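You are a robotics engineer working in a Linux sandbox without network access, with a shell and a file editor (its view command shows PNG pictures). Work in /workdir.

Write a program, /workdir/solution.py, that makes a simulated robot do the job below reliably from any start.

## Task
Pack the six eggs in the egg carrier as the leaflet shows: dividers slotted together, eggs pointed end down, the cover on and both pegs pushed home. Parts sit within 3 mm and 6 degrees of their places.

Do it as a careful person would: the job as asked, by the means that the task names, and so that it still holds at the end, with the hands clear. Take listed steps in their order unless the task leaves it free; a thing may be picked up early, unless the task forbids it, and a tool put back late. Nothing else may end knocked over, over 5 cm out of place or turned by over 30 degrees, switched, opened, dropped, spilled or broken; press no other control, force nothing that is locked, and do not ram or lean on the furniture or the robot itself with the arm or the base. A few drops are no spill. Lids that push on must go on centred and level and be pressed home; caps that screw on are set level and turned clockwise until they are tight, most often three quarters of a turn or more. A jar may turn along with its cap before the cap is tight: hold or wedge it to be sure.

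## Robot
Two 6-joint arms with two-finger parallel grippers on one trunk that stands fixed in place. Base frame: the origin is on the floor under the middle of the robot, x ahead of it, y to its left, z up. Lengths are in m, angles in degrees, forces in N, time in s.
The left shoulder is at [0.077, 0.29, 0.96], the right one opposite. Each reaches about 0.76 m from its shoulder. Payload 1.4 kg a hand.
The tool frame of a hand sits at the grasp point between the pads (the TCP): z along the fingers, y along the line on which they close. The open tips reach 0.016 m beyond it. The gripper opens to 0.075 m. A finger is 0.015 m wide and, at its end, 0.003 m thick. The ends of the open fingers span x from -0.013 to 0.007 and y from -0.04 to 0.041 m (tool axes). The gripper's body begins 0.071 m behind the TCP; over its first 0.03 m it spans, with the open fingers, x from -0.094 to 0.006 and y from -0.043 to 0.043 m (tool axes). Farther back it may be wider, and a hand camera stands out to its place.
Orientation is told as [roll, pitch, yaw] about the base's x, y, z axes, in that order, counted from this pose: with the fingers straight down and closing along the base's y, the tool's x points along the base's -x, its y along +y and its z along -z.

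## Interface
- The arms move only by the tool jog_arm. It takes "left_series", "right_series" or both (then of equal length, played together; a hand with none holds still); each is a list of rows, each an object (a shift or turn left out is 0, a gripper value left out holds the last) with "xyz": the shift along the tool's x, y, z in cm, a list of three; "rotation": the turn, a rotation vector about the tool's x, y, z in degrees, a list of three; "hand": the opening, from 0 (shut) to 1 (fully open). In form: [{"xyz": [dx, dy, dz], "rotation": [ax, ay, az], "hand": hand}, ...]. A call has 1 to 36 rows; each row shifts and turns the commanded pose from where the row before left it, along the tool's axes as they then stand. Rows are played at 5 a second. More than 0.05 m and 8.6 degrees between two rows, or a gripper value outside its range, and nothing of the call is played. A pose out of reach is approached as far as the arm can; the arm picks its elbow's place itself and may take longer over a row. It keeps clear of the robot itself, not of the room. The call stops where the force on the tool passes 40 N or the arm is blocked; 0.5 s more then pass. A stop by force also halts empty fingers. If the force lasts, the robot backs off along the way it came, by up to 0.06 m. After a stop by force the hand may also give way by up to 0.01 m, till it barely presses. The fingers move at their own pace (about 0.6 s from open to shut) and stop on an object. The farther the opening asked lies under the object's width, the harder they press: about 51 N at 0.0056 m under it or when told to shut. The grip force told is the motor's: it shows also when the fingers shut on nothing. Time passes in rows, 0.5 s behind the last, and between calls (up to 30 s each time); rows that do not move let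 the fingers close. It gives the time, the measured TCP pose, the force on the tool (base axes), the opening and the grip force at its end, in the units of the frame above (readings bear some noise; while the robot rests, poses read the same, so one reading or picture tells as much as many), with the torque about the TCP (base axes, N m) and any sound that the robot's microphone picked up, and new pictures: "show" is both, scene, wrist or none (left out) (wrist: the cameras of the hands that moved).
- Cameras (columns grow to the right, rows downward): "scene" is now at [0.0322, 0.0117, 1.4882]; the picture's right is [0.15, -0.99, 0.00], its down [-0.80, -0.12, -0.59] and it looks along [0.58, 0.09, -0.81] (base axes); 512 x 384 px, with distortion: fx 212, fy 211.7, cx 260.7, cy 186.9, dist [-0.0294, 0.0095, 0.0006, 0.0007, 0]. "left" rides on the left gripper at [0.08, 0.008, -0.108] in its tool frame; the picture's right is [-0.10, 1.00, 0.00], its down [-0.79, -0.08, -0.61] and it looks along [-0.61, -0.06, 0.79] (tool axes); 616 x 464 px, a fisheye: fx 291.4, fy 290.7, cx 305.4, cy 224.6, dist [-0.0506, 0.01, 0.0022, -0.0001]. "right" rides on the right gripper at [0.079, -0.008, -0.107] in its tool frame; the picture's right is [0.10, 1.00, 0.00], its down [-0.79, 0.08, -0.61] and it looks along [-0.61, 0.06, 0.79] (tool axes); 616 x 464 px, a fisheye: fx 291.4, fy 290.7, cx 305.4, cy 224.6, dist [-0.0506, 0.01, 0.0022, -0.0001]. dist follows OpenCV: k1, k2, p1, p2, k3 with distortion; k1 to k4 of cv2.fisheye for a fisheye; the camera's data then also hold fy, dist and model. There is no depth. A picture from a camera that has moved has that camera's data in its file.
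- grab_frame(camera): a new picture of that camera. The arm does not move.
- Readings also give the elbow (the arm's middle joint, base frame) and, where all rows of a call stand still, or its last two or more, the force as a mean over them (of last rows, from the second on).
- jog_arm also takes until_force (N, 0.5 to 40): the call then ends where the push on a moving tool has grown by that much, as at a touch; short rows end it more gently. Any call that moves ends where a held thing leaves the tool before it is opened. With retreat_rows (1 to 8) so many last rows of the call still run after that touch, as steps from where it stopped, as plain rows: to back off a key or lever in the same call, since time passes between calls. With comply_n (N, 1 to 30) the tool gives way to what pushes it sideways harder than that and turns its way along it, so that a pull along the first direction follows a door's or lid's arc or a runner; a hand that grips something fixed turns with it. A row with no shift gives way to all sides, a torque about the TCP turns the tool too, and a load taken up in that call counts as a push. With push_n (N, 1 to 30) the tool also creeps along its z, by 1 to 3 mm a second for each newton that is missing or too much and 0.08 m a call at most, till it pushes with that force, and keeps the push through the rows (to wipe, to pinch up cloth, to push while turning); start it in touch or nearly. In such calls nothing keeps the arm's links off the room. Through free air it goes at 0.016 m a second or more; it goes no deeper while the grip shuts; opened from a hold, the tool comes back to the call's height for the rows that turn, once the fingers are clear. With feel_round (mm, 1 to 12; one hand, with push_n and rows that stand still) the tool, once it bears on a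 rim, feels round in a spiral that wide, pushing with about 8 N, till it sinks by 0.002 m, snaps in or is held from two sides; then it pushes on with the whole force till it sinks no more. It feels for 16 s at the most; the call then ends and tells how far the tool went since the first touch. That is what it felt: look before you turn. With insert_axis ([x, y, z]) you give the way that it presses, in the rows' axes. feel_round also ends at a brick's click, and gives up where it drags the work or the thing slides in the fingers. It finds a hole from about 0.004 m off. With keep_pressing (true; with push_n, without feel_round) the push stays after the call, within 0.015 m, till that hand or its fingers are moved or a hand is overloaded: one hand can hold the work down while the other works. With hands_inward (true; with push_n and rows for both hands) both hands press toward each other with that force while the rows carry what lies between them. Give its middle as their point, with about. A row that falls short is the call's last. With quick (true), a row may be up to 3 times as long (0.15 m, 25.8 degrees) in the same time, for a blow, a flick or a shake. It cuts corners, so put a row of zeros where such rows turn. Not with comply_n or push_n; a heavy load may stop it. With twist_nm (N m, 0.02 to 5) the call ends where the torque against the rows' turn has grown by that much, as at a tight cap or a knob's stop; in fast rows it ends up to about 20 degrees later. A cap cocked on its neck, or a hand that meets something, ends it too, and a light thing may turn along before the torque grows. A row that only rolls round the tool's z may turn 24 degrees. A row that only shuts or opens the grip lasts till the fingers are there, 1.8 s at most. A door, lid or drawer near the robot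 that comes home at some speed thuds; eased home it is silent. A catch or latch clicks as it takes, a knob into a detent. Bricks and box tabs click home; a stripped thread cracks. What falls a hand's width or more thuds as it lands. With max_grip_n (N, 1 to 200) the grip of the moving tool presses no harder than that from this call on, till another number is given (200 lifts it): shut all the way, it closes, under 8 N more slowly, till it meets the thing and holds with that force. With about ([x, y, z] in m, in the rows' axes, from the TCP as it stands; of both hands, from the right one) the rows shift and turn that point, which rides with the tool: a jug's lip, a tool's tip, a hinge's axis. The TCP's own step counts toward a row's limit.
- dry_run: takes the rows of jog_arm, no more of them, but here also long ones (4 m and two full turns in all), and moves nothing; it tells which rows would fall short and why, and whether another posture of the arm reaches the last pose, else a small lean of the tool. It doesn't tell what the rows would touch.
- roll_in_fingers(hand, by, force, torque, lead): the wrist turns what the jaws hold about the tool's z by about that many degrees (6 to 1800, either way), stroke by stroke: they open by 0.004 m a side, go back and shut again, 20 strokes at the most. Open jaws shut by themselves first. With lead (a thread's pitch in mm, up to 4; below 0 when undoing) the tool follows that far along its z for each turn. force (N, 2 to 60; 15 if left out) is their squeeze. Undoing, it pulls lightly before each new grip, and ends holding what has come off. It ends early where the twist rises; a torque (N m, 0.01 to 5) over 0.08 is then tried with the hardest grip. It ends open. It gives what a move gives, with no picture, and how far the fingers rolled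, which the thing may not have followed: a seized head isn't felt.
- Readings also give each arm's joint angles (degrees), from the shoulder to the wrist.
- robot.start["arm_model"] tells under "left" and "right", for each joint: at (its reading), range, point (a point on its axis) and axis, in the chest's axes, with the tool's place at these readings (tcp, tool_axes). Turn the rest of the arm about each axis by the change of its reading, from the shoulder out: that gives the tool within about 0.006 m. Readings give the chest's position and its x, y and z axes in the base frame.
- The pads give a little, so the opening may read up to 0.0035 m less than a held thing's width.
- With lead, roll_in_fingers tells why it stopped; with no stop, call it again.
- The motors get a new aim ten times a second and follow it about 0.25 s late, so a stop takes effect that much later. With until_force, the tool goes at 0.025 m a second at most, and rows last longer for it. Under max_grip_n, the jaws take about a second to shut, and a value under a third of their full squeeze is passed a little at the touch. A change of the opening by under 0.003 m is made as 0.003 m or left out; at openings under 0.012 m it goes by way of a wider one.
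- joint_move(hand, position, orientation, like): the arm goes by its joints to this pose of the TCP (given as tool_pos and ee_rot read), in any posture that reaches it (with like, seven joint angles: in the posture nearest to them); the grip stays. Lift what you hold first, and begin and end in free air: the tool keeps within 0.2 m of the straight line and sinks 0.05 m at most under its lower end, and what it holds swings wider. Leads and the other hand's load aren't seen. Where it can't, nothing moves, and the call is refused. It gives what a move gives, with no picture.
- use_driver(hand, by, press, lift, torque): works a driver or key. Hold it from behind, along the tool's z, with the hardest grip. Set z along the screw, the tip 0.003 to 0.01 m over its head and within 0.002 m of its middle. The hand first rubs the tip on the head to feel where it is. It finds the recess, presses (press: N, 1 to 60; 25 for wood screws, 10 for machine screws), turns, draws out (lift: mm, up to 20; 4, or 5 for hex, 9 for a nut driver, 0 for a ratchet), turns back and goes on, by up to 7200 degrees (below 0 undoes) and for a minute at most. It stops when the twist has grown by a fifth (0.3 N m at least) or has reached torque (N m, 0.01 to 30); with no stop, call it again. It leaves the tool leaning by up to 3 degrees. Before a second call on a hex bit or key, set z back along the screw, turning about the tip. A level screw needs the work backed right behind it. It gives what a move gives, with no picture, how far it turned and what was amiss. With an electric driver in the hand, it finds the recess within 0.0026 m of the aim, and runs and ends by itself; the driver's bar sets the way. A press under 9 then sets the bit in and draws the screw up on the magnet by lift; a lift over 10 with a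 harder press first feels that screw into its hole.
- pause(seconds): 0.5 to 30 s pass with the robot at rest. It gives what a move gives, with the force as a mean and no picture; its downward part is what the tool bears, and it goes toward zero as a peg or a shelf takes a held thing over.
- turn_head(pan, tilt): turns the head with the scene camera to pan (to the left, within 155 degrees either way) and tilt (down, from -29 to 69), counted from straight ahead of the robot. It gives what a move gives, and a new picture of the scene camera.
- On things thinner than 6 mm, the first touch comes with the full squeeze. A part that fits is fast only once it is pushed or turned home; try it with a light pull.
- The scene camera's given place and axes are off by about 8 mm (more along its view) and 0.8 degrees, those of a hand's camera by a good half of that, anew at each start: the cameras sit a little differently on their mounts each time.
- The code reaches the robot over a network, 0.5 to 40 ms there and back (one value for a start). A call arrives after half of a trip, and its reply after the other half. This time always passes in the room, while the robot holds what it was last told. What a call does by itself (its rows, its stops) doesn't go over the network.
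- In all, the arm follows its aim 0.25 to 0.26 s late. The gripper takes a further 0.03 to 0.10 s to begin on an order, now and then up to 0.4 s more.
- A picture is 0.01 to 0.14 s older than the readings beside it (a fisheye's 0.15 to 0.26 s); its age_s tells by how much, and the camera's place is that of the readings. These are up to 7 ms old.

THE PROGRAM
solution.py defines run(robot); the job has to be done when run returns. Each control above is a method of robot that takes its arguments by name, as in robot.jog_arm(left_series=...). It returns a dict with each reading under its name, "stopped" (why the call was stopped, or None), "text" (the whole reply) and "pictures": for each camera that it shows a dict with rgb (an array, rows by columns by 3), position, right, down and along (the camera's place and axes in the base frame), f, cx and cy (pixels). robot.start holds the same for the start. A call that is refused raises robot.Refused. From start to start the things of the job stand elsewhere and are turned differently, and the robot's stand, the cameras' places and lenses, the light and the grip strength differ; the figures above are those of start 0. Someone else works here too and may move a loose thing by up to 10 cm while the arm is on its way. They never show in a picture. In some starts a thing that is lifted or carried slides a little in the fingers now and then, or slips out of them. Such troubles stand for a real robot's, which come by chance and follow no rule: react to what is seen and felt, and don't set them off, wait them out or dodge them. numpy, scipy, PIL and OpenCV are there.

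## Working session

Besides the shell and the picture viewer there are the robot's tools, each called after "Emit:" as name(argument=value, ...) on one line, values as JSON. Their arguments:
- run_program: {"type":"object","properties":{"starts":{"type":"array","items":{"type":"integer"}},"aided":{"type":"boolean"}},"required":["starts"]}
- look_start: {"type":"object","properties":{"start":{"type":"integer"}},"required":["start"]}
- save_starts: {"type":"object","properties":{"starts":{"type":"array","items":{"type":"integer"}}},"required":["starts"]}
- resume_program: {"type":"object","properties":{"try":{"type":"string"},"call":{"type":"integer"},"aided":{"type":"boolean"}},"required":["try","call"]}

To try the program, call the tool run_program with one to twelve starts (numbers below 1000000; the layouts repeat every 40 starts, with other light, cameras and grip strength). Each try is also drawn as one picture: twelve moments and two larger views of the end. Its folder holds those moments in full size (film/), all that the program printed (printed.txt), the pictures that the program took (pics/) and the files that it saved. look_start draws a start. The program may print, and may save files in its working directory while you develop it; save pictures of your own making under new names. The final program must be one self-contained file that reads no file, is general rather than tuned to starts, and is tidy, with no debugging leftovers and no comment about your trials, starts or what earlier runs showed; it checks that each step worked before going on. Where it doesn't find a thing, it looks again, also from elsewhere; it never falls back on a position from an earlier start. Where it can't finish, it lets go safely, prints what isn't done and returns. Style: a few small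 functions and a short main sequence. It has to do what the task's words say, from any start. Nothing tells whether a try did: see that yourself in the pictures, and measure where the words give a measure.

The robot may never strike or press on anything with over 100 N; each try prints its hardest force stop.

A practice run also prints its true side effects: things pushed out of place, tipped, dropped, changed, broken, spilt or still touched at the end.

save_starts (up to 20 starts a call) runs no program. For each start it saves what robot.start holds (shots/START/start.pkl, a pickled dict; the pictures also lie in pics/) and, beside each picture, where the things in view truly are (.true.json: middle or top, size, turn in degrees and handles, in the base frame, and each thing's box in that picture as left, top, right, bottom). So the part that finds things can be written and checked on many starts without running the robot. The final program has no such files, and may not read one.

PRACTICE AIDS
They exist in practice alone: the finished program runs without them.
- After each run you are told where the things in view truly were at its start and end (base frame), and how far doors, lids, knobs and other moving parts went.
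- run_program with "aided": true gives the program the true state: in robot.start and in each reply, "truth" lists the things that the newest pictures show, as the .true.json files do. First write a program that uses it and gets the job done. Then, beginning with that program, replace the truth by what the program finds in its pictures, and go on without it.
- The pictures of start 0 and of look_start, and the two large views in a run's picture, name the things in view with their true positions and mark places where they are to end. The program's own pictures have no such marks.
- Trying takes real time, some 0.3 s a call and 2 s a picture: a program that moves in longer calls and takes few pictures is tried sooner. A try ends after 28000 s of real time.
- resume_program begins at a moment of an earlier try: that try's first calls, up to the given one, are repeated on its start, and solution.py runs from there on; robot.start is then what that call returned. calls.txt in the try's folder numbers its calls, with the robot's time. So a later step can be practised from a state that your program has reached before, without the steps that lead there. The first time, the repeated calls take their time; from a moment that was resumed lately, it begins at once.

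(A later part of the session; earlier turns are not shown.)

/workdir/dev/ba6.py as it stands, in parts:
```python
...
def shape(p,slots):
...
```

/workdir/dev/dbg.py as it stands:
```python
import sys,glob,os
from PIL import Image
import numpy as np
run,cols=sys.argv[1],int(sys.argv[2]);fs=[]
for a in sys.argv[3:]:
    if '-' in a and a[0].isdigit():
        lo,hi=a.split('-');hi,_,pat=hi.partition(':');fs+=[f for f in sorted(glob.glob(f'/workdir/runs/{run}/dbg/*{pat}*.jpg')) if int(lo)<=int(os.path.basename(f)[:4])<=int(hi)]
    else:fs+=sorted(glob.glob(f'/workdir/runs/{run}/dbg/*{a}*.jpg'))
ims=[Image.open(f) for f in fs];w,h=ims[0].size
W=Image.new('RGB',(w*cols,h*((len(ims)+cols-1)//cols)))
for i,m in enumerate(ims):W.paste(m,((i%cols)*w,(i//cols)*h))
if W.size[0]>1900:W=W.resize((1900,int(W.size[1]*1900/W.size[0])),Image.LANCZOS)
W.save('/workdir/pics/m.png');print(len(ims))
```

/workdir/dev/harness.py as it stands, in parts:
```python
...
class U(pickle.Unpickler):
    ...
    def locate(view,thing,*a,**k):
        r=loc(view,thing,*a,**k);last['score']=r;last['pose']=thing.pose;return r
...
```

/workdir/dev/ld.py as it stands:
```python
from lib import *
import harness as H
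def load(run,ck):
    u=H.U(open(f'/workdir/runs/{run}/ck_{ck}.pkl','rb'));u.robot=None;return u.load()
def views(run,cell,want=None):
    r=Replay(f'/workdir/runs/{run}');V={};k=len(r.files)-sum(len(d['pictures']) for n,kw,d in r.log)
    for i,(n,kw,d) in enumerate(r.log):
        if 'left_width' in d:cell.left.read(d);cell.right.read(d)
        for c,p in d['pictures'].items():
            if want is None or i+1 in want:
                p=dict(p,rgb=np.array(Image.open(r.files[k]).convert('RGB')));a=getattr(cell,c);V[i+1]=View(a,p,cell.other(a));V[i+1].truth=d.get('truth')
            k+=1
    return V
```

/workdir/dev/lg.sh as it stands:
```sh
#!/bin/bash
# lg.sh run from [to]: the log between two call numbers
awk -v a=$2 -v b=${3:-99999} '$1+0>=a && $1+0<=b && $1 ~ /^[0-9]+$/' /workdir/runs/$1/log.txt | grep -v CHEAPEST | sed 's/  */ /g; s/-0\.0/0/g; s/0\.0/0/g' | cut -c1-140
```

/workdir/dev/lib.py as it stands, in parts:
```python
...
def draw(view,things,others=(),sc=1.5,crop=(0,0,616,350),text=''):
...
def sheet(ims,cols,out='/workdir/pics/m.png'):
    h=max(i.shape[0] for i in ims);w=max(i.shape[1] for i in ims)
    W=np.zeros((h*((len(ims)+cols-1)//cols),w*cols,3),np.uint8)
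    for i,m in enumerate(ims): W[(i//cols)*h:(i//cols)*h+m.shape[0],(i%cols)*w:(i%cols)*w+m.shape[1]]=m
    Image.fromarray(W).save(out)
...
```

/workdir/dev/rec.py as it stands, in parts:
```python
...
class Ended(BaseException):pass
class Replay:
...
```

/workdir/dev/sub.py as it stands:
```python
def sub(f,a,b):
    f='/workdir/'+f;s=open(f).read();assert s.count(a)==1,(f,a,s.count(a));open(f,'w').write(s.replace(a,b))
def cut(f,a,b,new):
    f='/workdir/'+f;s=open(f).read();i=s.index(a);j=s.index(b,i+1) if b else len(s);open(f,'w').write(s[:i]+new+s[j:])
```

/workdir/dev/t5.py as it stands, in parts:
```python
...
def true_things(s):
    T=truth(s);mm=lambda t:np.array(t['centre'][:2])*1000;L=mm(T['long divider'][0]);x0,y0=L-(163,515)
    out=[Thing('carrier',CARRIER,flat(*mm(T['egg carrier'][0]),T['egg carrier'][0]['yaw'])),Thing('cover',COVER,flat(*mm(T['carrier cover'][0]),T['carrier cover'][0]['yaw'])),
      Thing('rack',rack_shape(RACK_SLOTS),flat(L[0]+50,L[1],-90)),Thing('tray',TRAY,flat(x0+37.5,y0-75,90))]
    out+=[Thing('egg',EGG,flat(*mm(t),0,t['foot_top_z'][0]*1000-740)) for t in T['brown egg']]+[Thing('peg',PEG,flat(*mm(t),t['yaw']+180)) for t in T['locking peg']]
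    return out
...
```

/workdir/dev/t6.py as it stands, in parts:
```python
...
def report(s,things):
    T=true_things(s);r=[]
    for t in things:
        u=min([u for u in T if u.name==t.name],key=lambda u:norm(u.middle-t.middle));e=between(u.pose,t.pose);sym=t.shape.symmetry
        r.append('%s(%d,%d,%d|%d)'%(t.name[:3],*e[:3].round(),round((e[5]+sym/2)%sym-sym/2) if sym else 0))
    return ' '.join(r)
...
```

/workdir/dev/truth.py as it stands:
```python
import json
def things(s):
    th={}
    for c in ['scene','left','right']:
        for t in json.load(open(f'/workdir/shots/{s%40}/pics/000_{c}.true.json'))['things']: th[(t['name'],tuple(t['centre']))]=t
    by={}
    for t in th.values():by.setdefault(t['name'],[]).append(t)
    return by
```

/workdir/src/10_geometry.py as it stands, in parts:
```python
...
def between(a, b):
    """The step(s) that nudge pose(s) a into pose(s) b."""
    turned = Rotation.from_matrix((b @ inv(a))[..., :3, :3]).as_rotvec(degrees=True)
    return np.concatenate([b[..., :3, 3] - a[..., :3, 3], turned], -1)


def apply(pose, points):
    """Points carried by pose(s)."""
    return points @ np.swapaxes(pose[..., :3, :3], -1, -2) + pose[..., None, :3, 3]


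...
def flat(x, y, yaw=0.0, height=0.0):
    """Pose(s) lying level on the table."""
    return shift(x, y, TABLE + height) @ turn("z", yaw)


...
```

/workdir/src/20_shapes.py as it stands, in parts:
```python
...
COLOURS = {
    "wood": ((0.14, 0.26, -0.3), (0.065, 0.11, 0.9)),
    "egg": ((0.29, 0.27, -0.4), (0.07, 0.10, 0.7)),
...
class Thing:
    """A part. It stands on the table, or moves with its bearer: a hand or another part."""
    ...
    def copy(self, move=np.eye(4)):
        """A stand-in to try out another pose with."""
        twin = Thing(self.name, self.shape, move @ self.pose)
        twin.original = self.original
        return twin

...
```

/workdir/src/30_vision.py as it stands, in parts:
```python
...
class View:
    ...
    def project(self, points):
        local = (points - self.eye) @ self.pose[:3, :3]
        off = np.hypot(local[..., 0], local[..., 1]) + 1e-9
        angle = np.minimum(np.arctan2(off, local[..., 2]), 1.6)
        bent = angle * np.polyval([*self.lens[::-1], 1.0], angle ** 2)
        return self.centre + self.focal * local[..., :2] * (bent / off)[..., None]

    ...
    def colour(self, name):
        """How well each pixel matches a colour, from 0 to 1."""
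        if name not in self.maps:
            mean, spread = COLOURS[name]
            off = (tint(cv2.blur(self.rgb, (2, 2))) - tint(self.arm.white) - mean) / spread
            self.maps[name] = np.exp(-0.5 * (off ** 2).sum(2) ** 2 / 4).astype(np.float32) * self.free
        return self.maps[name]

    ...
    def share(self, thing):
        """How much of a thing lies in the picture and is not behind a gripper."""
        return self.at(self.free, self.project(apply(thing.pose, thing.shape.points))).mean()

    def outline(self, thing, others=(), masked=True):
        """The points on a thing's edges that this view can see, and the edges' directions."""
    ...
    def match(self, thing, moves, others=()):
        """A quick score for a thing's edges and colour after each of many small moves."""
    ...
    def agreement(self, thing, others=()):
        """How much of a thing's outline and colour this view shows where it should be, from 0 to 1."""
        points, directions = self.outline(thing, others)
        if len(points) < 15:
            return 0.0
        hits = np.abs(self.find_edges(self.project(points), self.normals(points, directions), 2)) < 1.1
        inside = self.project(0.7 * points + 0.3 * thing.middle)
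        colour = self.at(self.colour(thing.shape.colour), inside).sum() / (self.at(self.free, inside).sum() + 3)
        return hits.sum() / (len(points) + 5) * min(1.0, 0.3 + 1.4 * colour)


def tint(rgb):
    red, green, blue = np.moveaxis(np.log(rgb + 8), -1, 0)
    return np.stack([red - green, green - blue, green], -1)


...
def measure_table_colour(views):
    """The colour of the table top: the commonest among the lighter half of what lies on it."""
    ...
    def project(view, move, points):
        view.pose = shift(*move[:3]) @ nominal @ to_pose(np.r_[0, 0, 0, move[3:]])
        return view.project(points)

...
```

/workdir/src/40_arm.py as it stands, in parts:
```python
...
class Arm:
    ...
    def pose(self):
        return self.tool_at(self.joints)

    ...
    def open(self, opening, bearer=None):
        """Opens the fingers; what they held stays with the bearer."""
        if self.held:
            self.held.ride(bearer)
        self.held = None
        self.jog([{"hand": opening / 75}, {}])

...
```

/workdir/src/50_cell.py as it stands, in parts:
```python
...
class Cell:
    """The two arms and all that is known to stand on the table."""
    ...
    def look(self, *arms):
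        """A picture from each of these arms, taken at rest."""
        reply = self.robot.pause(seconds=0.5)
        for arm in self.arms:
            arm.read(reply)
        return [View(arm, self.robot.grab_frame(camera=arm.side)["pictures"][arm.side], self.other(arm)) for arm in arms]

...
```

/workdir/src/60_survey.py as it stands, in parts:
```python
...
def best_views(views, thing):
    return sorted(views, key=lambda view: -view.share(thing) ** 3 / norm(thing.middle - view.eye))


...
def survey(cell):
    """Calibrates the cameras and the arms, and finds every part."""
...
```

```bash
cd /workdir; cat runs/019_start5/printed.txt | cut -c1-200; head -30 runs/019_start5/log.txt | cut -c1-150; cat dev/rec.py; cat dev/t6.py; cat dev/t5.py
```

```text
EXC Failed('0 of 1 found: cover')
cpu 169
   0  ##### finding the parts
   1  travel r [260.0 -320.0 990.0] q [ -6. -15. 114.  71.   1.   5.]
   2  travel l [290.0 420.0 1000.0] q [ 27.  -4. 103.  71.  -5. -26.]
   5  travel l [370.0 400.0 990.0] q [ 21.  -5. 109.  48. -10. -18.]
   8  travel l [400.0 160.0 1000.0] q [-24.   1. 101.  46.   7.  12.]
  11  travel l [290.0 130.0 1000.0] q [-36.   2.  98.  70.   5.  25.]
  14  travel l [260.0 420.0 990.0] q [ 29.  -8. 109.  70.  -4. -29.]
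  15  travel r [280.0 -130.0 1000.0] q [ 36.   1.  97.  73.  -6. -35.]
  18  travel r [400.0 -110.0 1000.0] q [ 33.   6.  97.  47. -15. -24.]
  21  travel r [400.0 -310.0 990.0] q [ -2.  -6. 112.  40.   1.   1.]
  24  travel r [290.0 -320.0 1000.0] q [ -5. -10. 109.  70.   1.   4.]
  27  travel r [437.4 35.2 937.2] q [ 44.  45.  51.  66. -19. -45.]
  30  travel r [483.6 -41.5 937.2] q [29. 43. 56. 63. 19. 44.]
  33  travel r [260.0 -320.0 990.0] q [ -5. -15. 114.  71.   1.   5.]
  34  travel l [465.4 9.9 914.4] q [ -45.   49.   53.   75.   13. -102.]
  37  travel l [444.2 4.9 936.1] q [-41.  40.  62.  61.  19.  46.]
  40  travel l [290.0 420.0 1000.0] q [ 25.  -7. 105.  71.  -8. -59.]
  43  travel l [370.0 400.0 990.0] q [ 24.  -4. 106.  55. -23. -54.]
  46  travel l [400.0 160.0 1000.0] q [-22.  -1. 104.  43.  -8. -20.]
  49  travel l [290.0 130.0 1000.0] q [-39.  -1. 100.  65.   1.  -5.]
  52  travel l [260.0 420.0 990.0] q [ 29. -12. 112.  67.  -4. -33.]
  53  travel r [280.0 -130.0 1000.0] q [ 37.   0.  99.  75. -12. -65.]
  56  travel r [400.0 -110.0 1000.0] q [ 38.  14.  86.  62. -32. -57.]
  59  travel r [400.0 -310.0 990.0] q [  6.  -5. 110.  44. -22. -29.]
  62  travel r [290.0 -320.0 1000.0] q [ -3. -12. 110.  69.  -9. -25.]
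  65  travel r [260.0 -320.0 990.0] q [ -3. -17. 116.  69.  -2.   5.]
  66  travel l [290.0 420.0 1000.0] q [ 28.  -8. 106.  66.   1.  -2.]
  69  travel l [370.0 400.0 990.0] q [ 15.  -9. 113.  43.   8.   9.]
  72  travel l [400.0 160.0 1000.0] q [-30.   4.  97.  53.  25.  42.]
  75  travel l [290.0 130.0 1000.0] q [-38.   0.  99.  71.  12.  53.]
"""Recording / replaying robot for development."""
import pickle,os,glob,json,numpy as np
from PIL import Image
class Recorder:
    def __init__(s,robot):
        s.robot=robot;s.start=robot.start;s.Refused=robot.Refused;s.log=[]
    def __getattr__(s,name):
        def call(**kw):
            r=getattr(s.robot,name)(**kw)
            d={k:v for k,v in r.items() if k not in('pictures','text')}
            d['pictures']={c:{k:v for k,v in p.items() if k!='rgb'} for c,p in (r.get('pictures') or {}).items()}
            s.log.append((name,kw,d));return r
        return call
    def save(s):
        st={k:v for k,v in s.start.items() if k!='pictures'}
        pickle.dump((st,s.log),open('rec.pkl','wb'))
class Ended(BaseException):pass
class Replay:
    class Refused(Exception):pass
    def __init__(s,folder):
        s.folder=folder;s.start,s.log=pickle.load(open(folder+'/rec.pkl','rb'));s.n=0
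        s.files=sorted(f for f in glob.glob(folder+'/pics/*.png') if not os.path.basename(f).startswith('000'))
        s.files.sort(key=lambda f:int(os.path.basename(f).split('_')[0]));s.k=0
    def __getattr__(s,name):
        def call(**kw):
            if s.n>=len(s.log):raise Ended('log ended')
            n,k,d=s.log[s.n]
            if n!=name or set(k)!=set(kw):raise Ended(f'diverged at {s.n}: {n} {list(k)} vs {name} {list(kw)}')
            s.n+=1;d=dict(d);d['pictures']={c:dict(p) for c,p in d['pictures'].items()}
            for c,p in d['pictures'].items():
                p['rgb']=np.array(Image.open(s.files[s.k]).convert('RGB'));s.k+=1
            return d
        return call
from t5 import *
def report(s,things):
    T=true_things(s);r=[]
    for t in things:
        u=min([u for u in T if u.name==t.name],key=lambda u:norm(u.middle-t.middle));e=between(u.pose,t.pose);sym=t.shape.symmetry
        r.append('%s(%d,%d,%d|%d)'%(t.name[:3],*e[:3].round(),round((e[5]+sym/2)%sym-sym/2) if sym else 0))
    return ' '.join(r)
if __name__=='__main__':
 for s in map(int,sys.argv[1:]):
    cell,V=prep(f'/workdir/runs/008_start{s}');t0=time.time();W=V[:8]
    cell.things+=discover(W,'carrier',CARRIER,1,slack=(10,3));print(s,report(s,cell.things),round(time.time()-t0))
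    print(calibrate(cell,W,50,(10,3)),report(s,cell.things),round(time.time()-t0))
    for n,sh in(('cover',COVER),('tray',TRAY),('rack',rack_shape((0,1,2)))):cell.things+=discover(W,n,sh,1,cell.things,(5,1))
    print(report(s,cell.things),round(time.time()-t0))
    print(calibrate(cell,V,24,(6,1.6)),report(s,cell.things),round(time.time()-t0))
    for n,sh,k in(('egg',EGG,6),('peg',PEG,2)):cell.things+=discover(V,n,sh,k,cell.things)
    print(report(s,cell.things[4:]),round(time.time()-t0),cell.left.offsets,cell.right.offsets,cell.left.root-cell.left.nominal,cell.right.root-cell.right.nominal)
from lib import *
def calib(s):
    cell,V=prep(f'/workdir/runs/008_start{s}');t=truth(s)['egg carrier'][0];C=flat(*np.array(t['centre'][:2])*1000,t['yaw']);S=[]
    for v in V:
        c=Thing('c',CARRIER,C)
        if v.at(v.free,v.project(apply(C,CARRIER.points))).mean()<.55:continue
        if locate(v,c,50,12,slack=(10,3))>.75:S.append((v,inv(v.pose)@c.pose))
    P,m=fit_offsets([cell.left,cell.right],S)
    for v in V:v.refresh()
    print(s,between(C,P),m.round(1))
    return cell,V,P,C
def true_things(s):
    T=truth(s);mm=lambda t:np.array(t['centre'][:2])*1000;L=mm(T['long divider'][0]);x0,y0=L-(163,515)
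    out=[Thing('carrier',CARRIER,flat(*mm(T['egg carrier'][0]),T['egg carrier'][0]['yaw'])),Thing('cover',COVER,flat(*mm(T['carrier cover'][0]),T['carrier cover'][0]['yaw'])),
      Thing('rack',rack_shape(RACK_SLOTS),flat(L[0]+50,L[1],-90)),Thing('tray',TRAY,flat(x0+37.5,y0-75,90))]
    out+=[Thing('egg',EGG,flat(*mm(t),0,t['foot_top_z'][0]*1000-740)) for t in T['brown egg']]+[Thing('peg',PEG,flat(*mm(t),t['yaw']+180)) for t in T['locking peg']]
    return out
if __name__=='__main__':
  ims=[]
  for s in(0,14,16):
    cell,V,P,C=calib(s);T=true_things(s)
    for v in(V[0],V[1],V[4],V[7]):
        r=[]
        for t in T:
            g=t.pose
            if v.at(v.free,v.project(apply(g,t.shape.points))).mean()<.5:continue
            a=locate(v,t,15,5,T,(2.5,.7));r.append('%s %.2f'%(t.name,a)+str(between(g,t.pose)[:3].round().astype(int)))
        print('  ',*r);ims.append(draw(v,T,T,sc=1.0))
        T=true_things(s)
  sheet(ims,3)
```

```bash
cd /workdir; cat > dev/s1.py <<'E'
"""replay the survey of a run offline, with discover traced"""
from lib import *
import lib
from rec import *
from t6 import report
run=sys.argv[1];s=int(run.split('start')[1])%40
R=Replay('/workdir/runs/'+run);cell=Cell(R);ims=[]
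cf=lib.confirm
def confirm(views,thing,others,*a):
    p=thing.pose[:2,3].copy();r=cf(views,thing,others,*a);print('  ',thing.name,p,'%.2f'%r,report(s,[thing]))
    if thing.name in sys.argv[2:] and len(ims)<6:ims.extend(draw(v,[thing],others,sc=1.,text='%.2f'%v.agreement(thing,others)) for v in best_views(views,thing)[:3])
    return r
lib.confirm=confirm
cb=lib.calibrate
def calibrate(*a):r=cb(*a);print('calib',r,report(s,cell.things[1:]),cell.left.offsets,cell.right.offsets);return r
lib.calibrate=calibrate
sc=lib.scan;N=[0]
def scan(*a):
    N[0]+=1
    if N[0]>2:raise Ended('rescan')
    return sc(*a)
lib.scan=scan
try:survey(cell)
except (Ended,Failed) as e:print(e)
if ims:sheet(ims,3)
E
python3 dev/s1.py 019_start5 cover
```

```text
   carrier [565.  -5.] 0.92 car(14,-7,4|0)
calib True car(0,-1,0|0) [ 0.49  0.75  0.52  2.57 -1.33  3.49] [-0.85  0.74  0.16  0.59  3.03 -0.81]
   cover [418.  25.] 0.00 cov(-25,-269,0|-87)
   cover [562.   4.] 0.00 cov(119,-290,0|-87)
   cover [472. 319.] 0.00 cov(29,25,0|-87)
   cover [274. 514.] 0.00 cov(-169,220,0|-87)
   cover [ 577. -431.] 0.00 cov(134,-725,0|-87)
rescan
```

```bash
cd /workdir; cat > dev/s2.py <<'E'
from lib import *
import lib
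from rec import *
from t6 import report,true_things
run=sys.argv[1];s=int(run.split('start')[1])%40
R=Replay('/workdir/runs/'+run);cell=Cell(R);ims=[]
fd=lib.find
def find(cell,views,name,*a):
    if name!=sys.argv[2]:return fd(cell,views,name,*a)
    t=[t for t in true_things(s) if t.name==name][0]
    g=Thing(name,t.shape,flat(472,319))
    for v in best_views(views,g)[:3]:
        a=t.copy();r=locate(v,a,6,2,cell.things,(3,.8));ims.append(draw(v,[a],cell.things,sc=1.,text='true %.2f m%.2f'%(r,v.match(a,np.eye(4)[None],cell.things)[0])));print(between(t.pose,a.pose))
        a=g.copy();r=locate(v,a,78,180,cell.things,(3,.8));ims.append(draw(v,[a],cell.things,sc=1.,text='%.2f m%.2f'%(r,v.match(a,np.eye(4)[None],cell.things)[0])));print(between(t.pose,a.pose))
    sheet(ims,2);raise SystemExit
lib.find=find
survey(cell)
E
python3 dev/s2.py 019_start5 cover
```

```text
[ 0.83  1.25 -1.76 -0.08  0.37  0.1 ]
[-13.57   1.33  -4.04  -1.57   0.13   1.66]
[ 0.23 -1.02 -2.44  0.22  0.27  0.28]
[ -24.88   -0.17   -0.92   -0.58   -0.2  -179.73]
[-2.9   1.25 -1.37  0.27  0.5   0.73]
[  -3.17    0.81   -1.03   -0.86    0.37 -179.29]
```

View /workdir/pics/m.png

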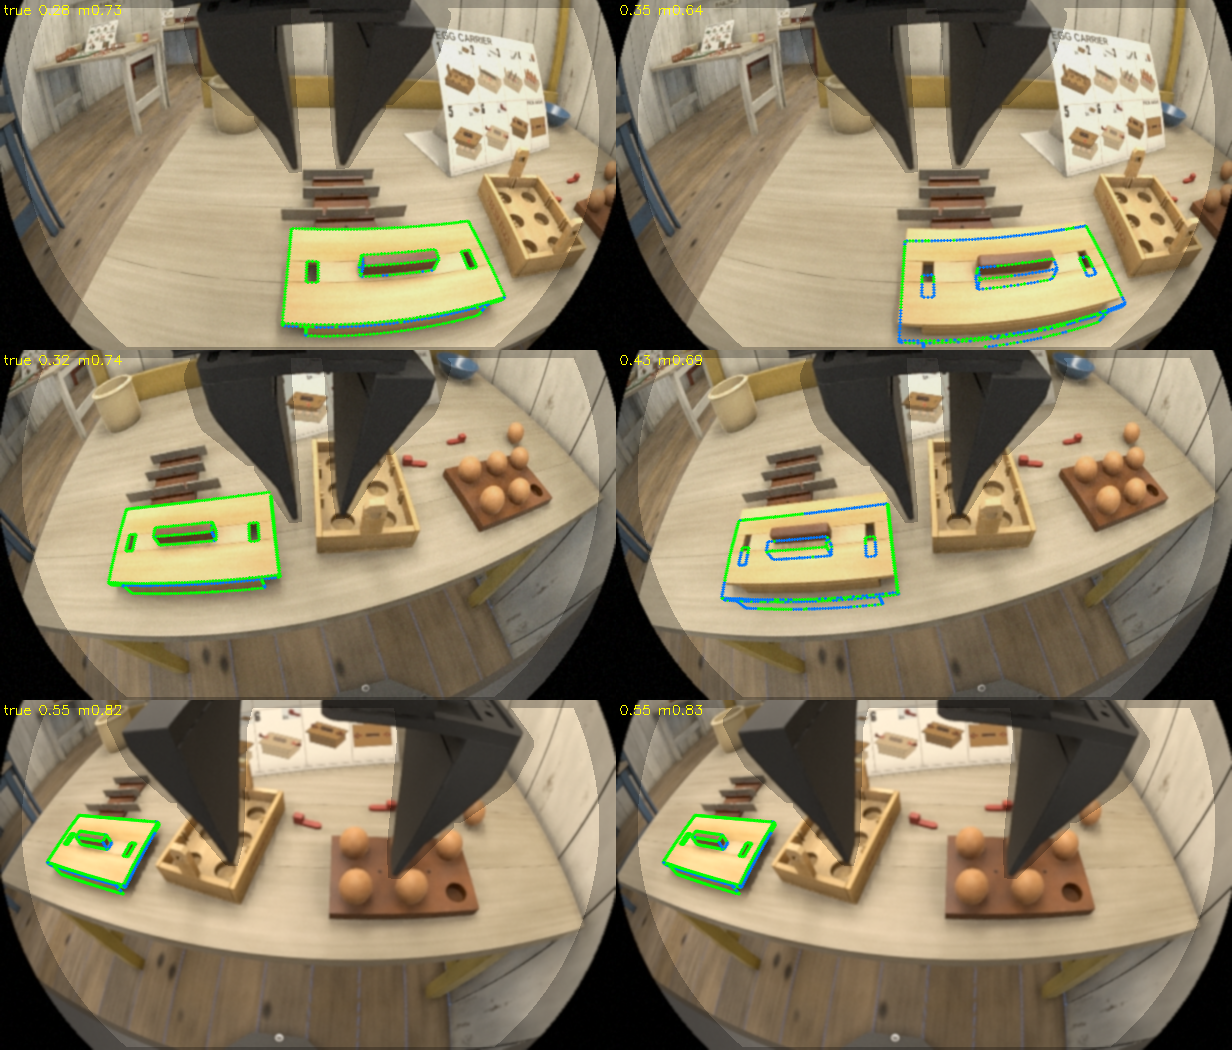

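```bash
cd /workdir; cat > dev/s3.py <<'E'
from lib import *
import lib
from rec import *
from t6 import report,true_things
for run in sys.argv[1:]:
  s=int(run.split('start')[1])%40
  R=Replay('/workdir/runs/'+run);cell=Cell(R)
  V=scan(cell,cell.left);cell.left.white=measure_table_colour(V)
  t=[t for t in true_things(s) if t.name=='cover'][0];print(run,cell.left.white)
  for v in V[0:4:3]:
    P=apply(t.pose,np.array([(x,y,34.) for x in(-70,-30,30,70) for y in(-45,45)]));uv=v.project(P).round().astype(int);ok=v.at(v.free,uv)>0;c=v.rgb[uv[ok,1],uv[ok,0]]
    if len(c):print('  ',np.median(c,0),np.median(tint(c)-tint(cell.left.white),0),v.at(v.colour('wood'),uv[ok]).mean().round(2))
E
python3 dev/s3.py 019_start{1,2,3,4,5,6}; python3 - <<'E'
import sys;sys.path.insert(0,'/workdir/dev')
from lib import *
import glob
r=[]
for f in sorted(glob.glob('/workdir/shots/*/pics/000_left.png')+glob.glob('/workdir/shots/*/pics/000_right.png')):
    im=np.array(Image.open(f).convert('RGB'))[:345];r.append((round(float((im[...,0]>245).mean()),3),f.split('/')[3],f[-8:-4]))
print(sorted(r)[::-1][:14])
E
```

```text
019_start1 [154.65 132.83 101.81]
   [193.96 150.76  90.99] [0.1  0.21 0.12] 0.91
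   [213.58 164.97 102.85] [0.1  0.2  0.21] 0.89
019_start2 [180.86 165.37 134.86]
   [223.1  180.75 118.96] [0.11 0.22 0.08] 0.94
   [253.82 218.6  139.28] [0.06 0.22 0.27] 0.62
019_start3 [199.16 169.84 133.13]
   [239.31 186.63 122.98] [0.05 0.17 0.09] 0.41
   [254.75 209.66 128.02] [0.04 0.23 0.2 ] 0.49
019_start4 [143.39 127.94  99.52]
   [180.82 143.12  87.05] [0.11 0.22 0.11] 0.93
   [198.67 159.56  97.78] [0.11 0.22 0.21] 0.88
019_start5 [228.51 202.56 146.13]
   [254.56 238.82 152.74] [-0.05  0.1   0.16] 0.0
   [245.41 201.1  126.5 ] [ 0.06  0.12 -0.01] 0.2
019_start6 [207.9  185.52 139.31]
   [231.59 189.08 120.57] [0.07 0.15 0.02] 0.41
   [254.26 214.18 134.93] [0.06 0.17 0.14] 0.47
[(0.071, '5', 'left'), (0.061, '14', 'ight'), (0.06, '11', 'ight'), (0.048, '6', 'left'), (0.046, '14', 'left'), (0.043, '3', 'left'), (0.031, '35', 'left'), (0.019, '28', 'left'), (0.015, '2', 'left'), (0.014, '17', 'ight'), (0.009, '11', 'left'), (0.005, '35', 'ight'), (0.002, '6', 'ight'), (0.002, '37', 'ight')]
```

```bash
cd /workdir; cat > dev/c1.py <<'E'
from ld import *
import lib
from rec import *
from t6 import true_things
out={}
for run in sys.argv[1:]:
    s=int(run.split('start')[1])%40
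    if os.path.exists(f'/workdir/runs/{run}/ck_1.pkl'):
        cell=load(run,1);V=list(views(run,cell,set(range(27))).values())
    else:
        R=Replay('/workdir/runs/'+run);cell=Cell(R);got=[]
        fd=lib.find
        def find(cell,views,name,*a):
            if name=='cover':got.extend(views);raise Ended
            return fd(cell,views,name,*a)
        lib.find=find
        try:survey(cell)
        except Ended:pass
        lib.find=fd;V=got[:8]
    T=true_things(s);S={}
    for v in V:
        for t in T:
            if v.share(t)<.8 or norm(t.middle-v.eye)>520:continue
            a=t.copy();locate(v,a,6,2,T,(3,.8));P,_=v.outline(a,T)
            if len(P)<15:continue
            uv=v.project(.7*P+.3*a.middle);ok=v.at(v.free,uv)>0;uv=uv[ok].round().astype(int)
            S.setdefault((t.name,v.arm.side),[]).append(v.rgb[uv[:,1],uv[:,0]])
    out[run]={k:(np.concatenate(c),getattr(cell,k[1]).white) for k,c in S.items()}
pickle.dump(out,open('/workdir/dev/cols.pkl','wb'))
E
python3 dev/c1.py 019_start{1,2,3,4,5,6} 013_start22 013_start37
cat > dev/c2.py <<'E'
from lib import *
D=pickle.load(open('/workdir/dev/cols.pkl','rb'))
def tt(rgb,k,n):return tint(rgb*(1+k*(rgb/255)**n))
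for k,n in((0,1),(1,3),(1,6),(2,4),(2,8),(3,6)):
    print('k',k,'n',n)
    for name in('cover','carrier','egg','tray','rack','peg'):
        M=np.array([np.median(tt(c,k,n)-tt(w,k,n),0) for r in D.values() for (nm,side),(c,w) in r.items() if nm==name])
        print('   ',name,len(M),M.mean(0),M.std(0).round(3),M.min(0),M.max(0))
E
python3 dev/c2.py
```

```text
k 0 n 1
    cover 8 [0.08 0.18 0.11] [0.04 0.04 0.02] [-0.02  0.12  0.08] [0.11 0.23 0.15]
    carrier 16 [ 0.12  0.18 -0.33] [0.01 0.03 0.06] [ 0.11  0.13 -0.45] [ 0.15  0.26 -0.23]
    egg 16 [ 0.3   0.27 -0.43] [0.01 0.02 0.11] [ 0.27  0.21 -0.57] [ 0.31  0.3  -0.29]
    tray 13 [ 0.3   0.17 -0.82] [0.04 0.08 0.09] [ 0.25  0.04 -0.94] [ 0.35  0.27 -0.6 ]
    rack 8 [ 0.11 -0.03 -0.91] [0.01 0.01 0.04] [ 0.08 -0.06 -0.97] [ 0.12 -0.02 -0.85]
    peg 14 [ 0.64 -0.03 -0.87] [0.05 0.02 0.05] [ 0.57 -0.08 -0.97] [ 0.72 -0.01 -0.79]
k 1 n 3
    cover 8 [0.18 0.28 0.19] [0.08 0.01 0.05] [-0.03  0.26  0.12] [0.24 0.3  0.27]
    carrier 16 [ 0.16  0.18 -0.46] [0.02 0.04 0.06] [ 0.13  0.08 -0.6 ] [ 0.19  0.25 -0.35]
    egg 16 [ 0.36  0.22 -0.57] [0.03 0.04 0.13] [ 0.32  0.12 -0.78] [ 0.42  0.26 -0.37]
    tray 13 [ 0.27  0.09 -0.99] [0.05 0.09 0.13] [ 0.2  -0.04 -1.19] [ 0.35  0.22 -0.68]
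    rack 8 [ 0.04 -0.12 -1.12] [0.04 0.06 0.1 ] [-0.02 -0.26 -1.3 ] [ 0.09 -0.07 -0.97]
    peg 14 [ 0.68 -0.12 -1.07] [0.05 0.05 0.1 ] [ 0.59 -0.25 -1.27] [ 0.78 -0.07 -0.92]
k 1 n 6
    cover 8 [0.21 0.26 0.18] [0.09 0.03 0.07] [0.01 0.24 0.1 ] [0.34 0.33 0.33]
    carrier 16 [ 0.13  0.17 -0.39] [0.03 0.04 0.06] [ 0.06  0.06 -0.49] [ 0.17  0.25 -0.3 ]
    egg 16 [ 0.31  0.23 -0.49] [0.03 0.05 0.11] [ 0.25  0.07 -0.65] [ 0.35  0.28 -0.31]
    tray 13 [ 0.26  0.13 -0.87] [0.05 0.09 0.11] [ 0.18  0.03 -1.03] [ 0.33  0.26 -0.61]
    rack 8 [ 0.04 -0.09 -0.99] [0.06 0.06 0.08] [-0.09 -0.23 -1.15] [ 0.11 -0.03 -0.89]
    peg 14 [ 0.62 -0.08 -0.94] [0.05 0.05 0.08] [ 0.51 -0.24 -1.1 ] [ 0.72 -0.03 -0.83]
k 2 n 4
    cover 8 [0.24 0.34 0.24] [0.11 0.03 0.07] [-0.03  0.3   0.13] [0.36 0.37 0.39]
    carrier 16 [ 0.14  0.15 -0.51] [0.03 0.06 0.09] [ 0.1  -0.03 -0.65] [ 0.19  0.25 -0.4 ]
    egg 16 [ 0.37  0.18 -0.63] [0.07 0.06 0.14] [ 0.27  0.01 -0.87] [ 0.5   0.24 -0.39]
    tray 13 [ 0.23  0.05 -1.03] [0.07 0.1  0.16] [ 0.12 -0.13 -1.28] [ 0.31  0.21 -0.69]
    rack 8 [-0.   -0.18 -1.19] [0.06 0.1  0.16] [-0.11 -0.42 -1.49] [ 0.07 -0.09 -0.97]
    peg 14 [ 0.65 -0.17 -1.12] [0.06 0.09 0.15] [ 0.54 -0.41 -1.39] [ 0.75 -0.08 -0.93]
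k 2 n 8
    cover 8 [0.3  0.3  0.22] [0.16 0.08 0.11] [0.01 0.23 0.09] [0.56 0.47 0.48]
    carrier 16 [ 0.12  0.17 -0.39] [0.06 0.05 0.06] [-0.05  0.   -0.52] [ 0.18  0.26 -0.3 ]
    egg 16 [ 0.3   0.22 -0.49] [0.04 0.07 0.11] [ 0.19  0.01 -0.65] [ 0.38  0.28 -0.3 ]
    tray 13 [ 0.25  0.13 -0.86] [0.07 0.09 0.11] [ 0.12  0.03 -1.03] [ 0.33  0.26 -0.6 ]
    rack 8 [ 0.01 -0.1  -0.99] [0.1  0.08 0.09] [-0.22 -0.3  -1.2 ] [ 0.11 -0.03 -0.88]
    peg 14 [ 0.59 -0.09 -0.94] [0.07 0.07 0.09] [ 0.46 -0.3  -1.11] [ 0.71 -0.02 -0.82]
k 3 n 6
    cover 8 [0.32 0.36 0.28] [0.16 0.08 0.12] [-0.05  0.27  0.12] [0.53 0.51 0.53]
    carrier 16 [ 0.11  0.14 -0.48] [0.05 0.09 0.1 ] [ 0.01 -0.13 -0.71] [ 0.17  0.21 -0.36]
    egg 16 [ 0.33  0.16 -0.59] [0.1  0.1  0.14] [ 0.14 -0.13 -0.81] [ 0.53  0.26 -0.34]
    tray 13 [ 0.2   0.07 -0.95] [0.09 0.1  0.15] [ 0.04 -0.1  -1.2 ] [ 0.31  0.24 -0.63]
    rack 8 [-0.04 -0.18 -1.12] [0.11 0.14 0.17] [-0.25 -0.49 -1.48] [ 0.08 -0.06 -0.91]
    peg 14 [ 0.59 -0.17 -1.05] [0.07 0.12 0.16] [ 0.43 -0.49 -1.38] [ 0.72 -0.05 -0.86]
```

```bash
cd /workdir; python3 - <<'E'
import sys;sys.path.insert(0,'/workdir/dev')
from sub import *
sub('src/20_shapes.py','"wood": ((0.14, 0.26, -0.3), (0.065, 0.11, 0.9))','"wood": ((0.125, 0.22, -0.3), (0.06, 0.095, 0.9))')
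sub('src/30_vision.py','''        """How well each pixel matches a colour, from 0 to 1."""''','''        """How well each pixel matches a colour, from 0 to 1. Glaring pixels may be redder than they look."""''')
sub('src/30_vision.py','''- mean) / spread
''','''- mean) / spread
            off[..., 0] = np.where(self.rgb[..., 0] > 236, np.maximum(off[..., 0], 0), off[..., 0]) if name == "wood" else off[..., 0]
''')
sub('src/30_vision.py','''        return hits.sum() / (len(points) + 5) * min(1.0, 0.3 + 1.4 * colour)''','''        return hits.sum() / (len(points) + 5) * min(1.0, (0.3 if thing.shape.radius < 100 else 0.6) + 1.4 * colour)''')
sub('src/30_vision.py','''            off[..., 0] = np.where(self.rgb[..., 0] > 236, np.maximum(off[..., 0], 0), off[..., 0]) if name == "wood" else off[..., 0]
''','''            off[(self.rgb[..., 0] > 236) & (off[..., 0] < 0) & (name == "wood"), 0] = 0
''')
E
python3 dev/s1.py 019_start5 | cut -c1-200
```

```text
   carrier [421. 370.] 0.00 car(-73,340,0|11)
   carrier [550.  -2.] 0.93 car(14,-7,4|0)
calib True car(0,0,0|0) [ 0.44  0.6   0.5   2.77 -1.32  3.63] [-0.84  0.78  0.2   0.5   3.04 -0.77]
   cover [538.  16.] 0.00 cov(95,-278,0|-87)
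   cover [415. 376.] 0.85 cov(0,3,-3|0)
   tray [ 427. -320.] 0.89 tra(3,-7,-1|0)
   rack [610. 328.] 0.83 rac(0,-1,-3|0)
calib True car(0,-1,0|0) cov(1,1,0|0) tra(2,-6,0|0) rac(2,1,0|0) [ 0.43  0.38  0.4   2.91 -1.28  3.47] [-0.75  0.58  0.23  0.58  2.93 -0.95]
   egg [ 556. -404.] 0.84 egg(2,-5,-2|0)
   egg [ 481. -176.] 0.74 egg(4,-3,-1|0)
   egg [ 394. -176.] 0.83 egg(3,-1,-2|0)
   egg [ 475. -338.] 0.84 egg(1,-4,0|0)
   egg [ 481. -257.] 0.76 egg(2,-4,-2|0)
   egg [ 394. -257.] 0.79 egg(-1,-6,-1|0)
   egg [760.  70.] 0.00 egg(288,245,-6|0)
   egg [ 394. -347.] 0.00 egg(-78,-22,0|0)
   egg [526. 343.] 0.00 egg(54,518,-6|0)
   peg [ 592. -248.] 0.86 peg(1,-6,0|0)
   peg [547. -92.] 0.84 peg(1,-3,0|-1)
```

```bash
cd /workdir; cat runs/019_start3/printed.txt | cut -c1-200; grep -n "FAILED" runs/019_start3/log.txt runs/019_start2/log.txt runs/019_start1/log.txt | cut -c1-150
```

```text
442 divider 3 of 3 / approve : the divider does not sit right
987 egg 6 of 6 / approve : the egg does not sit right
EXC Failed('the egg or its place is out of reach')
cpu 63
runs/019_start3/log.txt:164: 442  FAILED in approve : the divider does not sit right
runs/019_start3/log.txt:385: 987  FAILED in approve : the egg does not sit right
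runs/019_start2/log.txt:157: 412  FAILED in approve : the divider does not sit right
runs/019_start1/log.txt:446:1172  FAILED in put : the cover does not go into its place
```

```bash
cd /workdir; dev/lg.sh 019_start3 415 450; echo; dev/lg.sh 019_start2 392 416; echo; dev/lg.sh 019_start3 962 1000
```

```text
 416 see l carrier 0.95 moved [-0.1 0.7 0.1 -0.1 0.1 0]
 416 see r divider 0.60 moved [-0.6 0 -2.4 0 -3.0 -0.2]
 416 => divider [-30.2 -1.3 35.0] ypr [-90.1 3.0 -0.2] grip [14.3 -0.3 30.9] F [-1.3 -0.6 0.1]
 427 slide l 11 calls way [2.8 0.9 -17.4] err [-0.3 -0.5 2.4 -0.1 0.1 0.1] lead [3.4 1.1 -8.0]
 430 see l carrier 0.93 moved [1.2 0.1 -0.3 0 -0.2 0]
 430 => divider [-30.4 -1.6 21.2] ypr [-89.9 -0.3 0.1] grip [14.3 -0.3 30.9] F [-0.6 0.6 3.7]
 439 slide l 7 calls way [0 0 45.0] err [-0.9 0.4 0.6 0 0.1 -0.1] lead [0.6 -0.5 3.7]
 442 see l carrier 0.91 moved [-2.3 -0.4 0.6 0 0.2 -0.2]
 442 see r divider 0.61 moved [1.0 -2.6 -0.6 0.1 -0.1 0.1]
 442 => divider [-28.1 -2.0 21.4] ypr [-90.1 -0.5 0.5] F [0.5 -0.8 0]
 442 APPROVE divider
 442 FAILED in approve : the divider does not sit right
 442 RECOVER
 449 slide l 6 calls way [1.6 -0.3 39.9] err [0.5 -0.3 0.5 -0.1 -0.1 0] lead [0 0.1 3.4]
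 449 TAKE divider
 450 travel r [260 -320 990] q [ -7. -20. 118. 67. 3. 5.]

 397 slide l 11 calls way [-0.4 -0.8 -19.4] err [0.6 0.2 1.5 0 -0.1 0] lead [-2.4 1.8 -8.0]
 400 see l carrier 0.95 moved [0.9 0.4 -0.5 0 0 0.1]
 400 => divider [-30.9 -0.7 20.4] ypr [90 -0.3 0.1] grip [13.1 -0.1 31.1] F [1.0 -1.0 5.9]
 409 slide l 7 calls way [0 0 45.0] err [0.3 0.8 0.2 0 0 0.1] lead [1.5 -1.5 2.8]
 412 see l carrier 0.95 moved [-0.6 -0.6 0.7 -0.2 0.1 0]
 412 see r divider 0.61 moved [0.8 -3.0 0.3 0.1 -0.2 -2.0]
 412 => divider [-28.4 -0.8 21.6] ypr [88.3 -1.0 0.2] F [1.4 -0.3 -1.1]
 412 APPROVE divider
 412 FAILED in approve : the divider does not sit right
 412 RECOVER

 964 slide r 8 calls way [-0.1 0.2 -28.6] err [-0.2 -0.2 0.1 0.1 -0.2 0] lead [0 -2.0 -1.6]
 966 see r carrier 0.59 moved [0.1 -0.3 -0.4 -0.3 -0.1 -0.2]
 966 => egg [62.1 -30.8 18.5] ypr [120.2 -0.2 0.4] grip [11.0 0.2 38.7] F [-0.5 0.1 0.4]
 974 slide r 8 calls way [-0.1 0.3 -12.5] err [0.4 -0.3 0.1 -0.2 -0.1 0] lead [-0.8 1.3 -0.3]
 976 see r carrier 0.64 moved [-0.8 0.6 -0.2 0.1 -0.1 0.1]
 976 => egg [63.0 -29.9 6.4] ypr [119.8 0.2 -0.2] grip [10.9 0.2 38.7] F [-0.4 -2.1 0.9]
 985 slide r 7 calls way [0 0 45.0] err [0.2 0.5 -1.1 0 0 0] lead [-1.5 0 3.4]
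 987 see r carrier 0.61 moved [0.3 0.4 0.5 0.3 0.3 0.2]
 987 see r egg 0.56 moved [-4.3 3.8 2.4 0 0.1 0]
 987 => egg [59.8 -33.9 8.9] ypr [119.7 0.5 -0.3] F [-0.7 -0.8 -0.3]
 987 APPROVE egg
 987 FAILED in approve : the egg does not sit right
 987 RECOVER
 994 slide r 6 calls way [-5.4 5.5 38.5] err [0.8 -0.8 0.5 -0.1 0.1 -0.1] lead [-1.4 0.3 2.3]
 994 RECOVER
 994 RECOVER
 994 RECOVER
```

```bash
cd /workdir; python3 dev/dbg.py 019_start3 3 432-442:divider 975-987:egg
```

```text
2
```

View /workdir/pics/m.png

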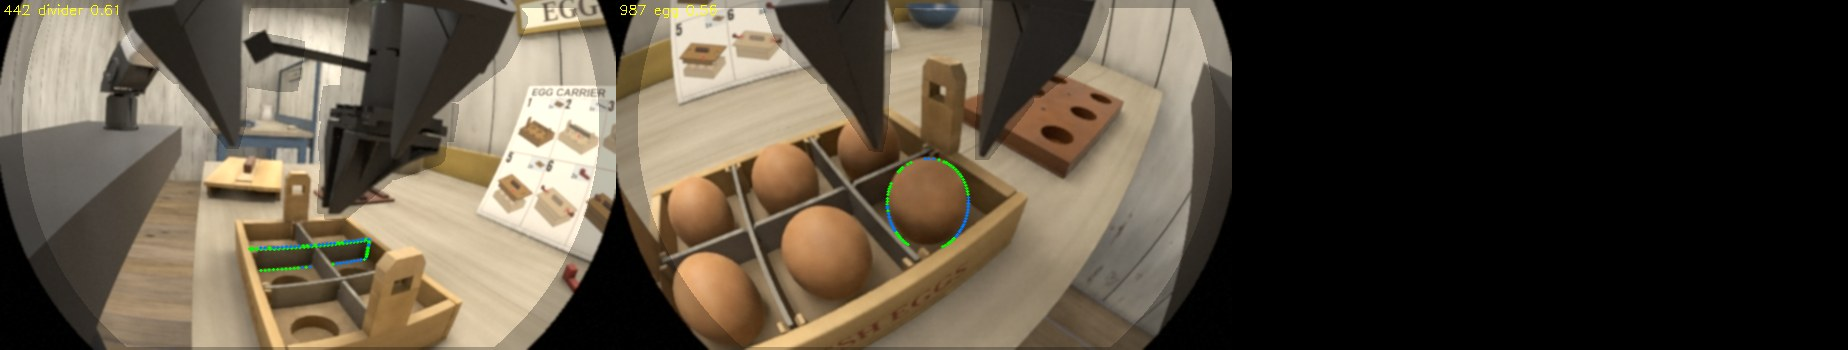

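```bash
cd /workdir; dev/lg.sh 019_start1 1000 1235 | grep -v "see " | cut -c1-125 | head -60
```

```text
1001 => cover [0.2 -0.5 74.9] ypr [-179.8 0 -0.1] grip [-0.5 0.1 54.0] F [-2.0 0 9.5]
1003 slide l 1 calls way [0 1.2 1.0] err [-0.1 -1.2 -0.9 -0.1 0.1 0.2] lead [0.1 0.8 0.6]
1005 slide l 2 calls way [0.2 1.2 7.9] err [-2.9 -0.2 -4.2 0.2 0.4 -0.1] lead [2.2 0.5 5.6]
1012 slide l 7 calls way [3.2 0.4 30.2] err [-0.1 0.2 -0.3 -0.1 0 0] lead [3.3 -0.1 7.6]
1015 => cover [-0.2 -0.1 108.5] ypr [179.8 0 0.2] grip [-0.5 0.1 54.0] F [0.1 0.3 -2.1]
1021 slide l 6 calls way [0 0.2 1.5] err [-0.4 0.2 -0.1 -0.1 0.1 0.1] lead [3.6 0.4 4.6]
1024 => cover [0.4 0.6 110.1] ypr [-180 0 -0.2] grip [-0.5 0.1 54.1] F [-1.4 0.4 -1.2]
1035 slide l 11 calls way [0 -0.7 -26.1] err [0 -0.2 -0.7 0 0 0] lead [3.8 0.4 4.0]
1038 => cover [0 -0.4 82.9] ypr [-179.8 -0.1 0] grip [-0.5 0.1 54.0] F [-1.3 1.4 -1.9]
1040 slide l 2 calls way [-0.5 -0.2 -5.9] err [0.2 0.2 0.6 0.1 -0.1 0.1] lead [2.9 0.8 2.8]
1043 => cover [0.4 -0.3 77.7] ypr [-179.8 0 0] grip [-0.5 0.1 54.0] F [0 -0.1 -0.8]
1052 slide l 9 calls way [-0.4 -0.5 -11.7] err [0.6 0.1 7.7 0 -0.2 0.1] lead [-0.7 0.5 -8.0]
1055 => cover [0.2 -0.7 75.0] ypr [-179.8 0 0.1] grip [-0.5 0 54.0] F [-0.8 0.8 8.8]
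1057 slide l 1 calls way [-1.1 -1.1 0.8] err [0.5 -0.1 -1.0 0 -0.2 0.3] lead [-0.3 0.1 0.6]
1059 slide l 2 calls way [-0.4 0.2 8.0] err [-2.4 0.8 -4.4 0.2 0.8 0.2] lead [1.8 -0.6 5.6]
1066 slide l 7 calls way [2.7 -0.6 30.4] err [-0.8 -0.7 -0.4 0 0 -0.2] lead [3.4 0.7 8.2]
1069 => cover [-1.0 0.6 108.6] ypr [179.8 -0.1 0.1] grip [-0.5 0 54.0] F [-0.7 0.4 -2.2]
1070 slide l 1 calls way [0.7 1.0 1.4] err [-0.4 -0.3 -0.3 -0.1 -0.1 -0.2] lead [3.4 0.7 8.2]
1073 => cover [-0.4 0.7 109.6] ypr [179.7 0 0] grip [-0.5 0 54.0] F [-0.1 -1.2 -3.0]
1081 slide l 8 calls way [0.3 0.2 -25.6] err [0.2 0.2 -0.3 0 0 0] lead [2.5 0.6 3.0]
1084 => cover [0 0.2 83.8] ypr [-180 0 0] grip [-0.5 0 54.0] F [-0.5 -0.2 -0.1]
1087 slide l 3 calls way [0.1 0 -6.8] err [-0.3 -0.1 0.3 -0.1 -0.1 0] lead [2.3 0.7 2.3]
1090 => cover [-0.4 0.3 77.4] ypr [-180 -0.1 0] grip [-0.5 0 54.0] F [0.5 -0.5 -2.0]
1099 slide l 9 calls way [0.1 0.1 -11.4] err [0.3 0.1 7.9 0.1 0.1 0.1] lead [2.1 2.2 -8.0]
1102 => cover [-0.1 0.2 74.9] ypr [-179.9 0.1 -0.1] grip [-0.5 0 53.9] F [-2.0 1.4 8.2]
1104 slide l 1 calls way [0.9 1.6 1.0] err [-0.9 -1.5 -1.0 0 0.1 -0.1] lead [0.6 0.9 0.7]
1106 slide l 2 calls way [1.0 1.5 8.0] err [-1.4 0.4 -4.3 0.1 0.3 0.2] lead [2.1 0.9 5.9]
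1113 slide l 7 calls way [1.8 -0.2 30.3] err [-0.2 0.3 0.2 0 0.2 0.1] lead [3.7 1.4 8.8]
1116 => cover [0.4 -0.1 109.0] ypr [-180 0 0] grip [-0.5 0 54.0] F [0.4 -0.1 -3.0]
1123 slide l 7 calls way [-0.1 -0.4 1.0] err [-0.4 0 0.7 -0.1 -0.1 0] lead [3.5 1.3 6.7]
1126 => cover [0.4 -0.1 110.8] ypr [-179.9 -0.1 0.1] grip [-0.5 0 54.0] F [1.3 -0.2 -2.0]
1137 slide l 11 calls way [-0.5 -0.7 -26.8] err [0.3 -0.3 -0.4 0 0 0] lead [3.1 0.1 6.8]
1140 => cover [-0.2 -0.4 83.2] ypr [-179.9 -0.1 -0.1] grip [-0.5 0 53.9] F [0 0 -2.6]
1145 slide l 5 calls way [-0.5 0.2 -6.2] err [-0.1 0.1 0.5 -0.1 -0.2 0] lead [3.1 0.4 4.3]
1148 => cover [0.1 0.1 78.1] ypr [-179.9 -0.1 0.2] grip [-0.5 0 53.9] F [0.1 -0.2 -2.2]
1158 slide l 10 calls way [0.1 -0.2 -12.1] err [1.0 -0.1 7.9 -0.1 -0.5 0.1] lead [-2.7 4.0 -8.0]
1161 => cover [-0.6 -1.1 75.0] ypr [179.9 0.1 0.5] grip [-0.3 0 53.9] F [-0.7 -0.9 10.2]
1163 slide l 1 calls way [0.1 1.8 0.9] err [0.3 -0.8 -0.7 0 -0.5 -0.1] lead [-0.2 0.5 0.4]
1165 slide l 2 calls way [-0.2 0.8 7.7] err [-2.8 0.6 -4.3 0.1 0.8 -0.1] lead [2.3 0.4 5.5]
1172 slide l 7 calls way [3.2 -0.4 30.3] err [-1.3 -0.9 -0.5 -0.1 0 0.1] lead [4.5 2.3 8.8]
1172 FAILED in put : the cover does not go into its place
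1172 RECOVER
1172 PUT
1173 travel r [260 -320 990] q [ -5. -14. 115. 70. 2. 7.]
1174 travel l [352.6 141.8 920.2] q [-35. 19. 99. 61. -1. -53.]
1175 travel r [252.5 2.1 994.5] q [ 56. -14. 126. 19. 1. 2.]
1178 => cover [0.4 2.3 115.7] ypr [180 0.1 -0.5] grip [-0.4 0 54.0] F [0 -0.5 -2.6]
1186 slide l 8 calls way [1.7 -0.3 -5.7] err [0.3 -1.3 -0.2 -0.2 0 -0.3] lead [3.9 2.6 7.1]
1189 => cover [-0.8 -0.1 109.7] ypr [179.8 -0.2 -0.1] grip [-0.3 0 54.0] F [0.2 -0.3 -1.3]
1202 slide l 13 calls way [-0.5 0.4 -25.7] err [0.1 -1.1 0.6 0 0.1 0.1] lead [4.0 1.8 4.8]
1205 => cover [-0.3 -0.2 84.3] ypr [-179.8 0.1 -0.2] grip [-0.4 0 54.0] F [0.2 0.1 -2.5]
1213 slide l 8 calls way [-0.5 0.3 -7.3] err [-0.1 -0.5 -0.7 0.1 0 -0.1] lead [3.3 0.7 5.8]
1216 => cover [-0.2 -0.2 76.4] ypr [-180 0 0.1] grip [-0.4 0.1 54.0] F [-0.9 1.0 -2.4]
1225 slide l 9 calls way [-0.3 0.1 -10.4] err [1.2 -0.8 7.8 -0.2 -0.7 0] lead [-4.3 6.1 -8.0]
1228 => cover [-0.5 -1.9 74.9] ypr [180 0 0.5] grip [0 0 53.9] F [1.9 -1.4 10.2]
1230 slide l 1 calls way [-1.5 0.9 0.9] err [1.0 -1.1 -1.2 -0.1 -0.5 -0.2] lead [-0.6 0.7 0.8]
1232 slide l 2 calls way [-0.9 1.2 8.2] err [-4.0 0.5 -4.6 0.2 1.1 0] lead [2.1 0.4 6.1]
```

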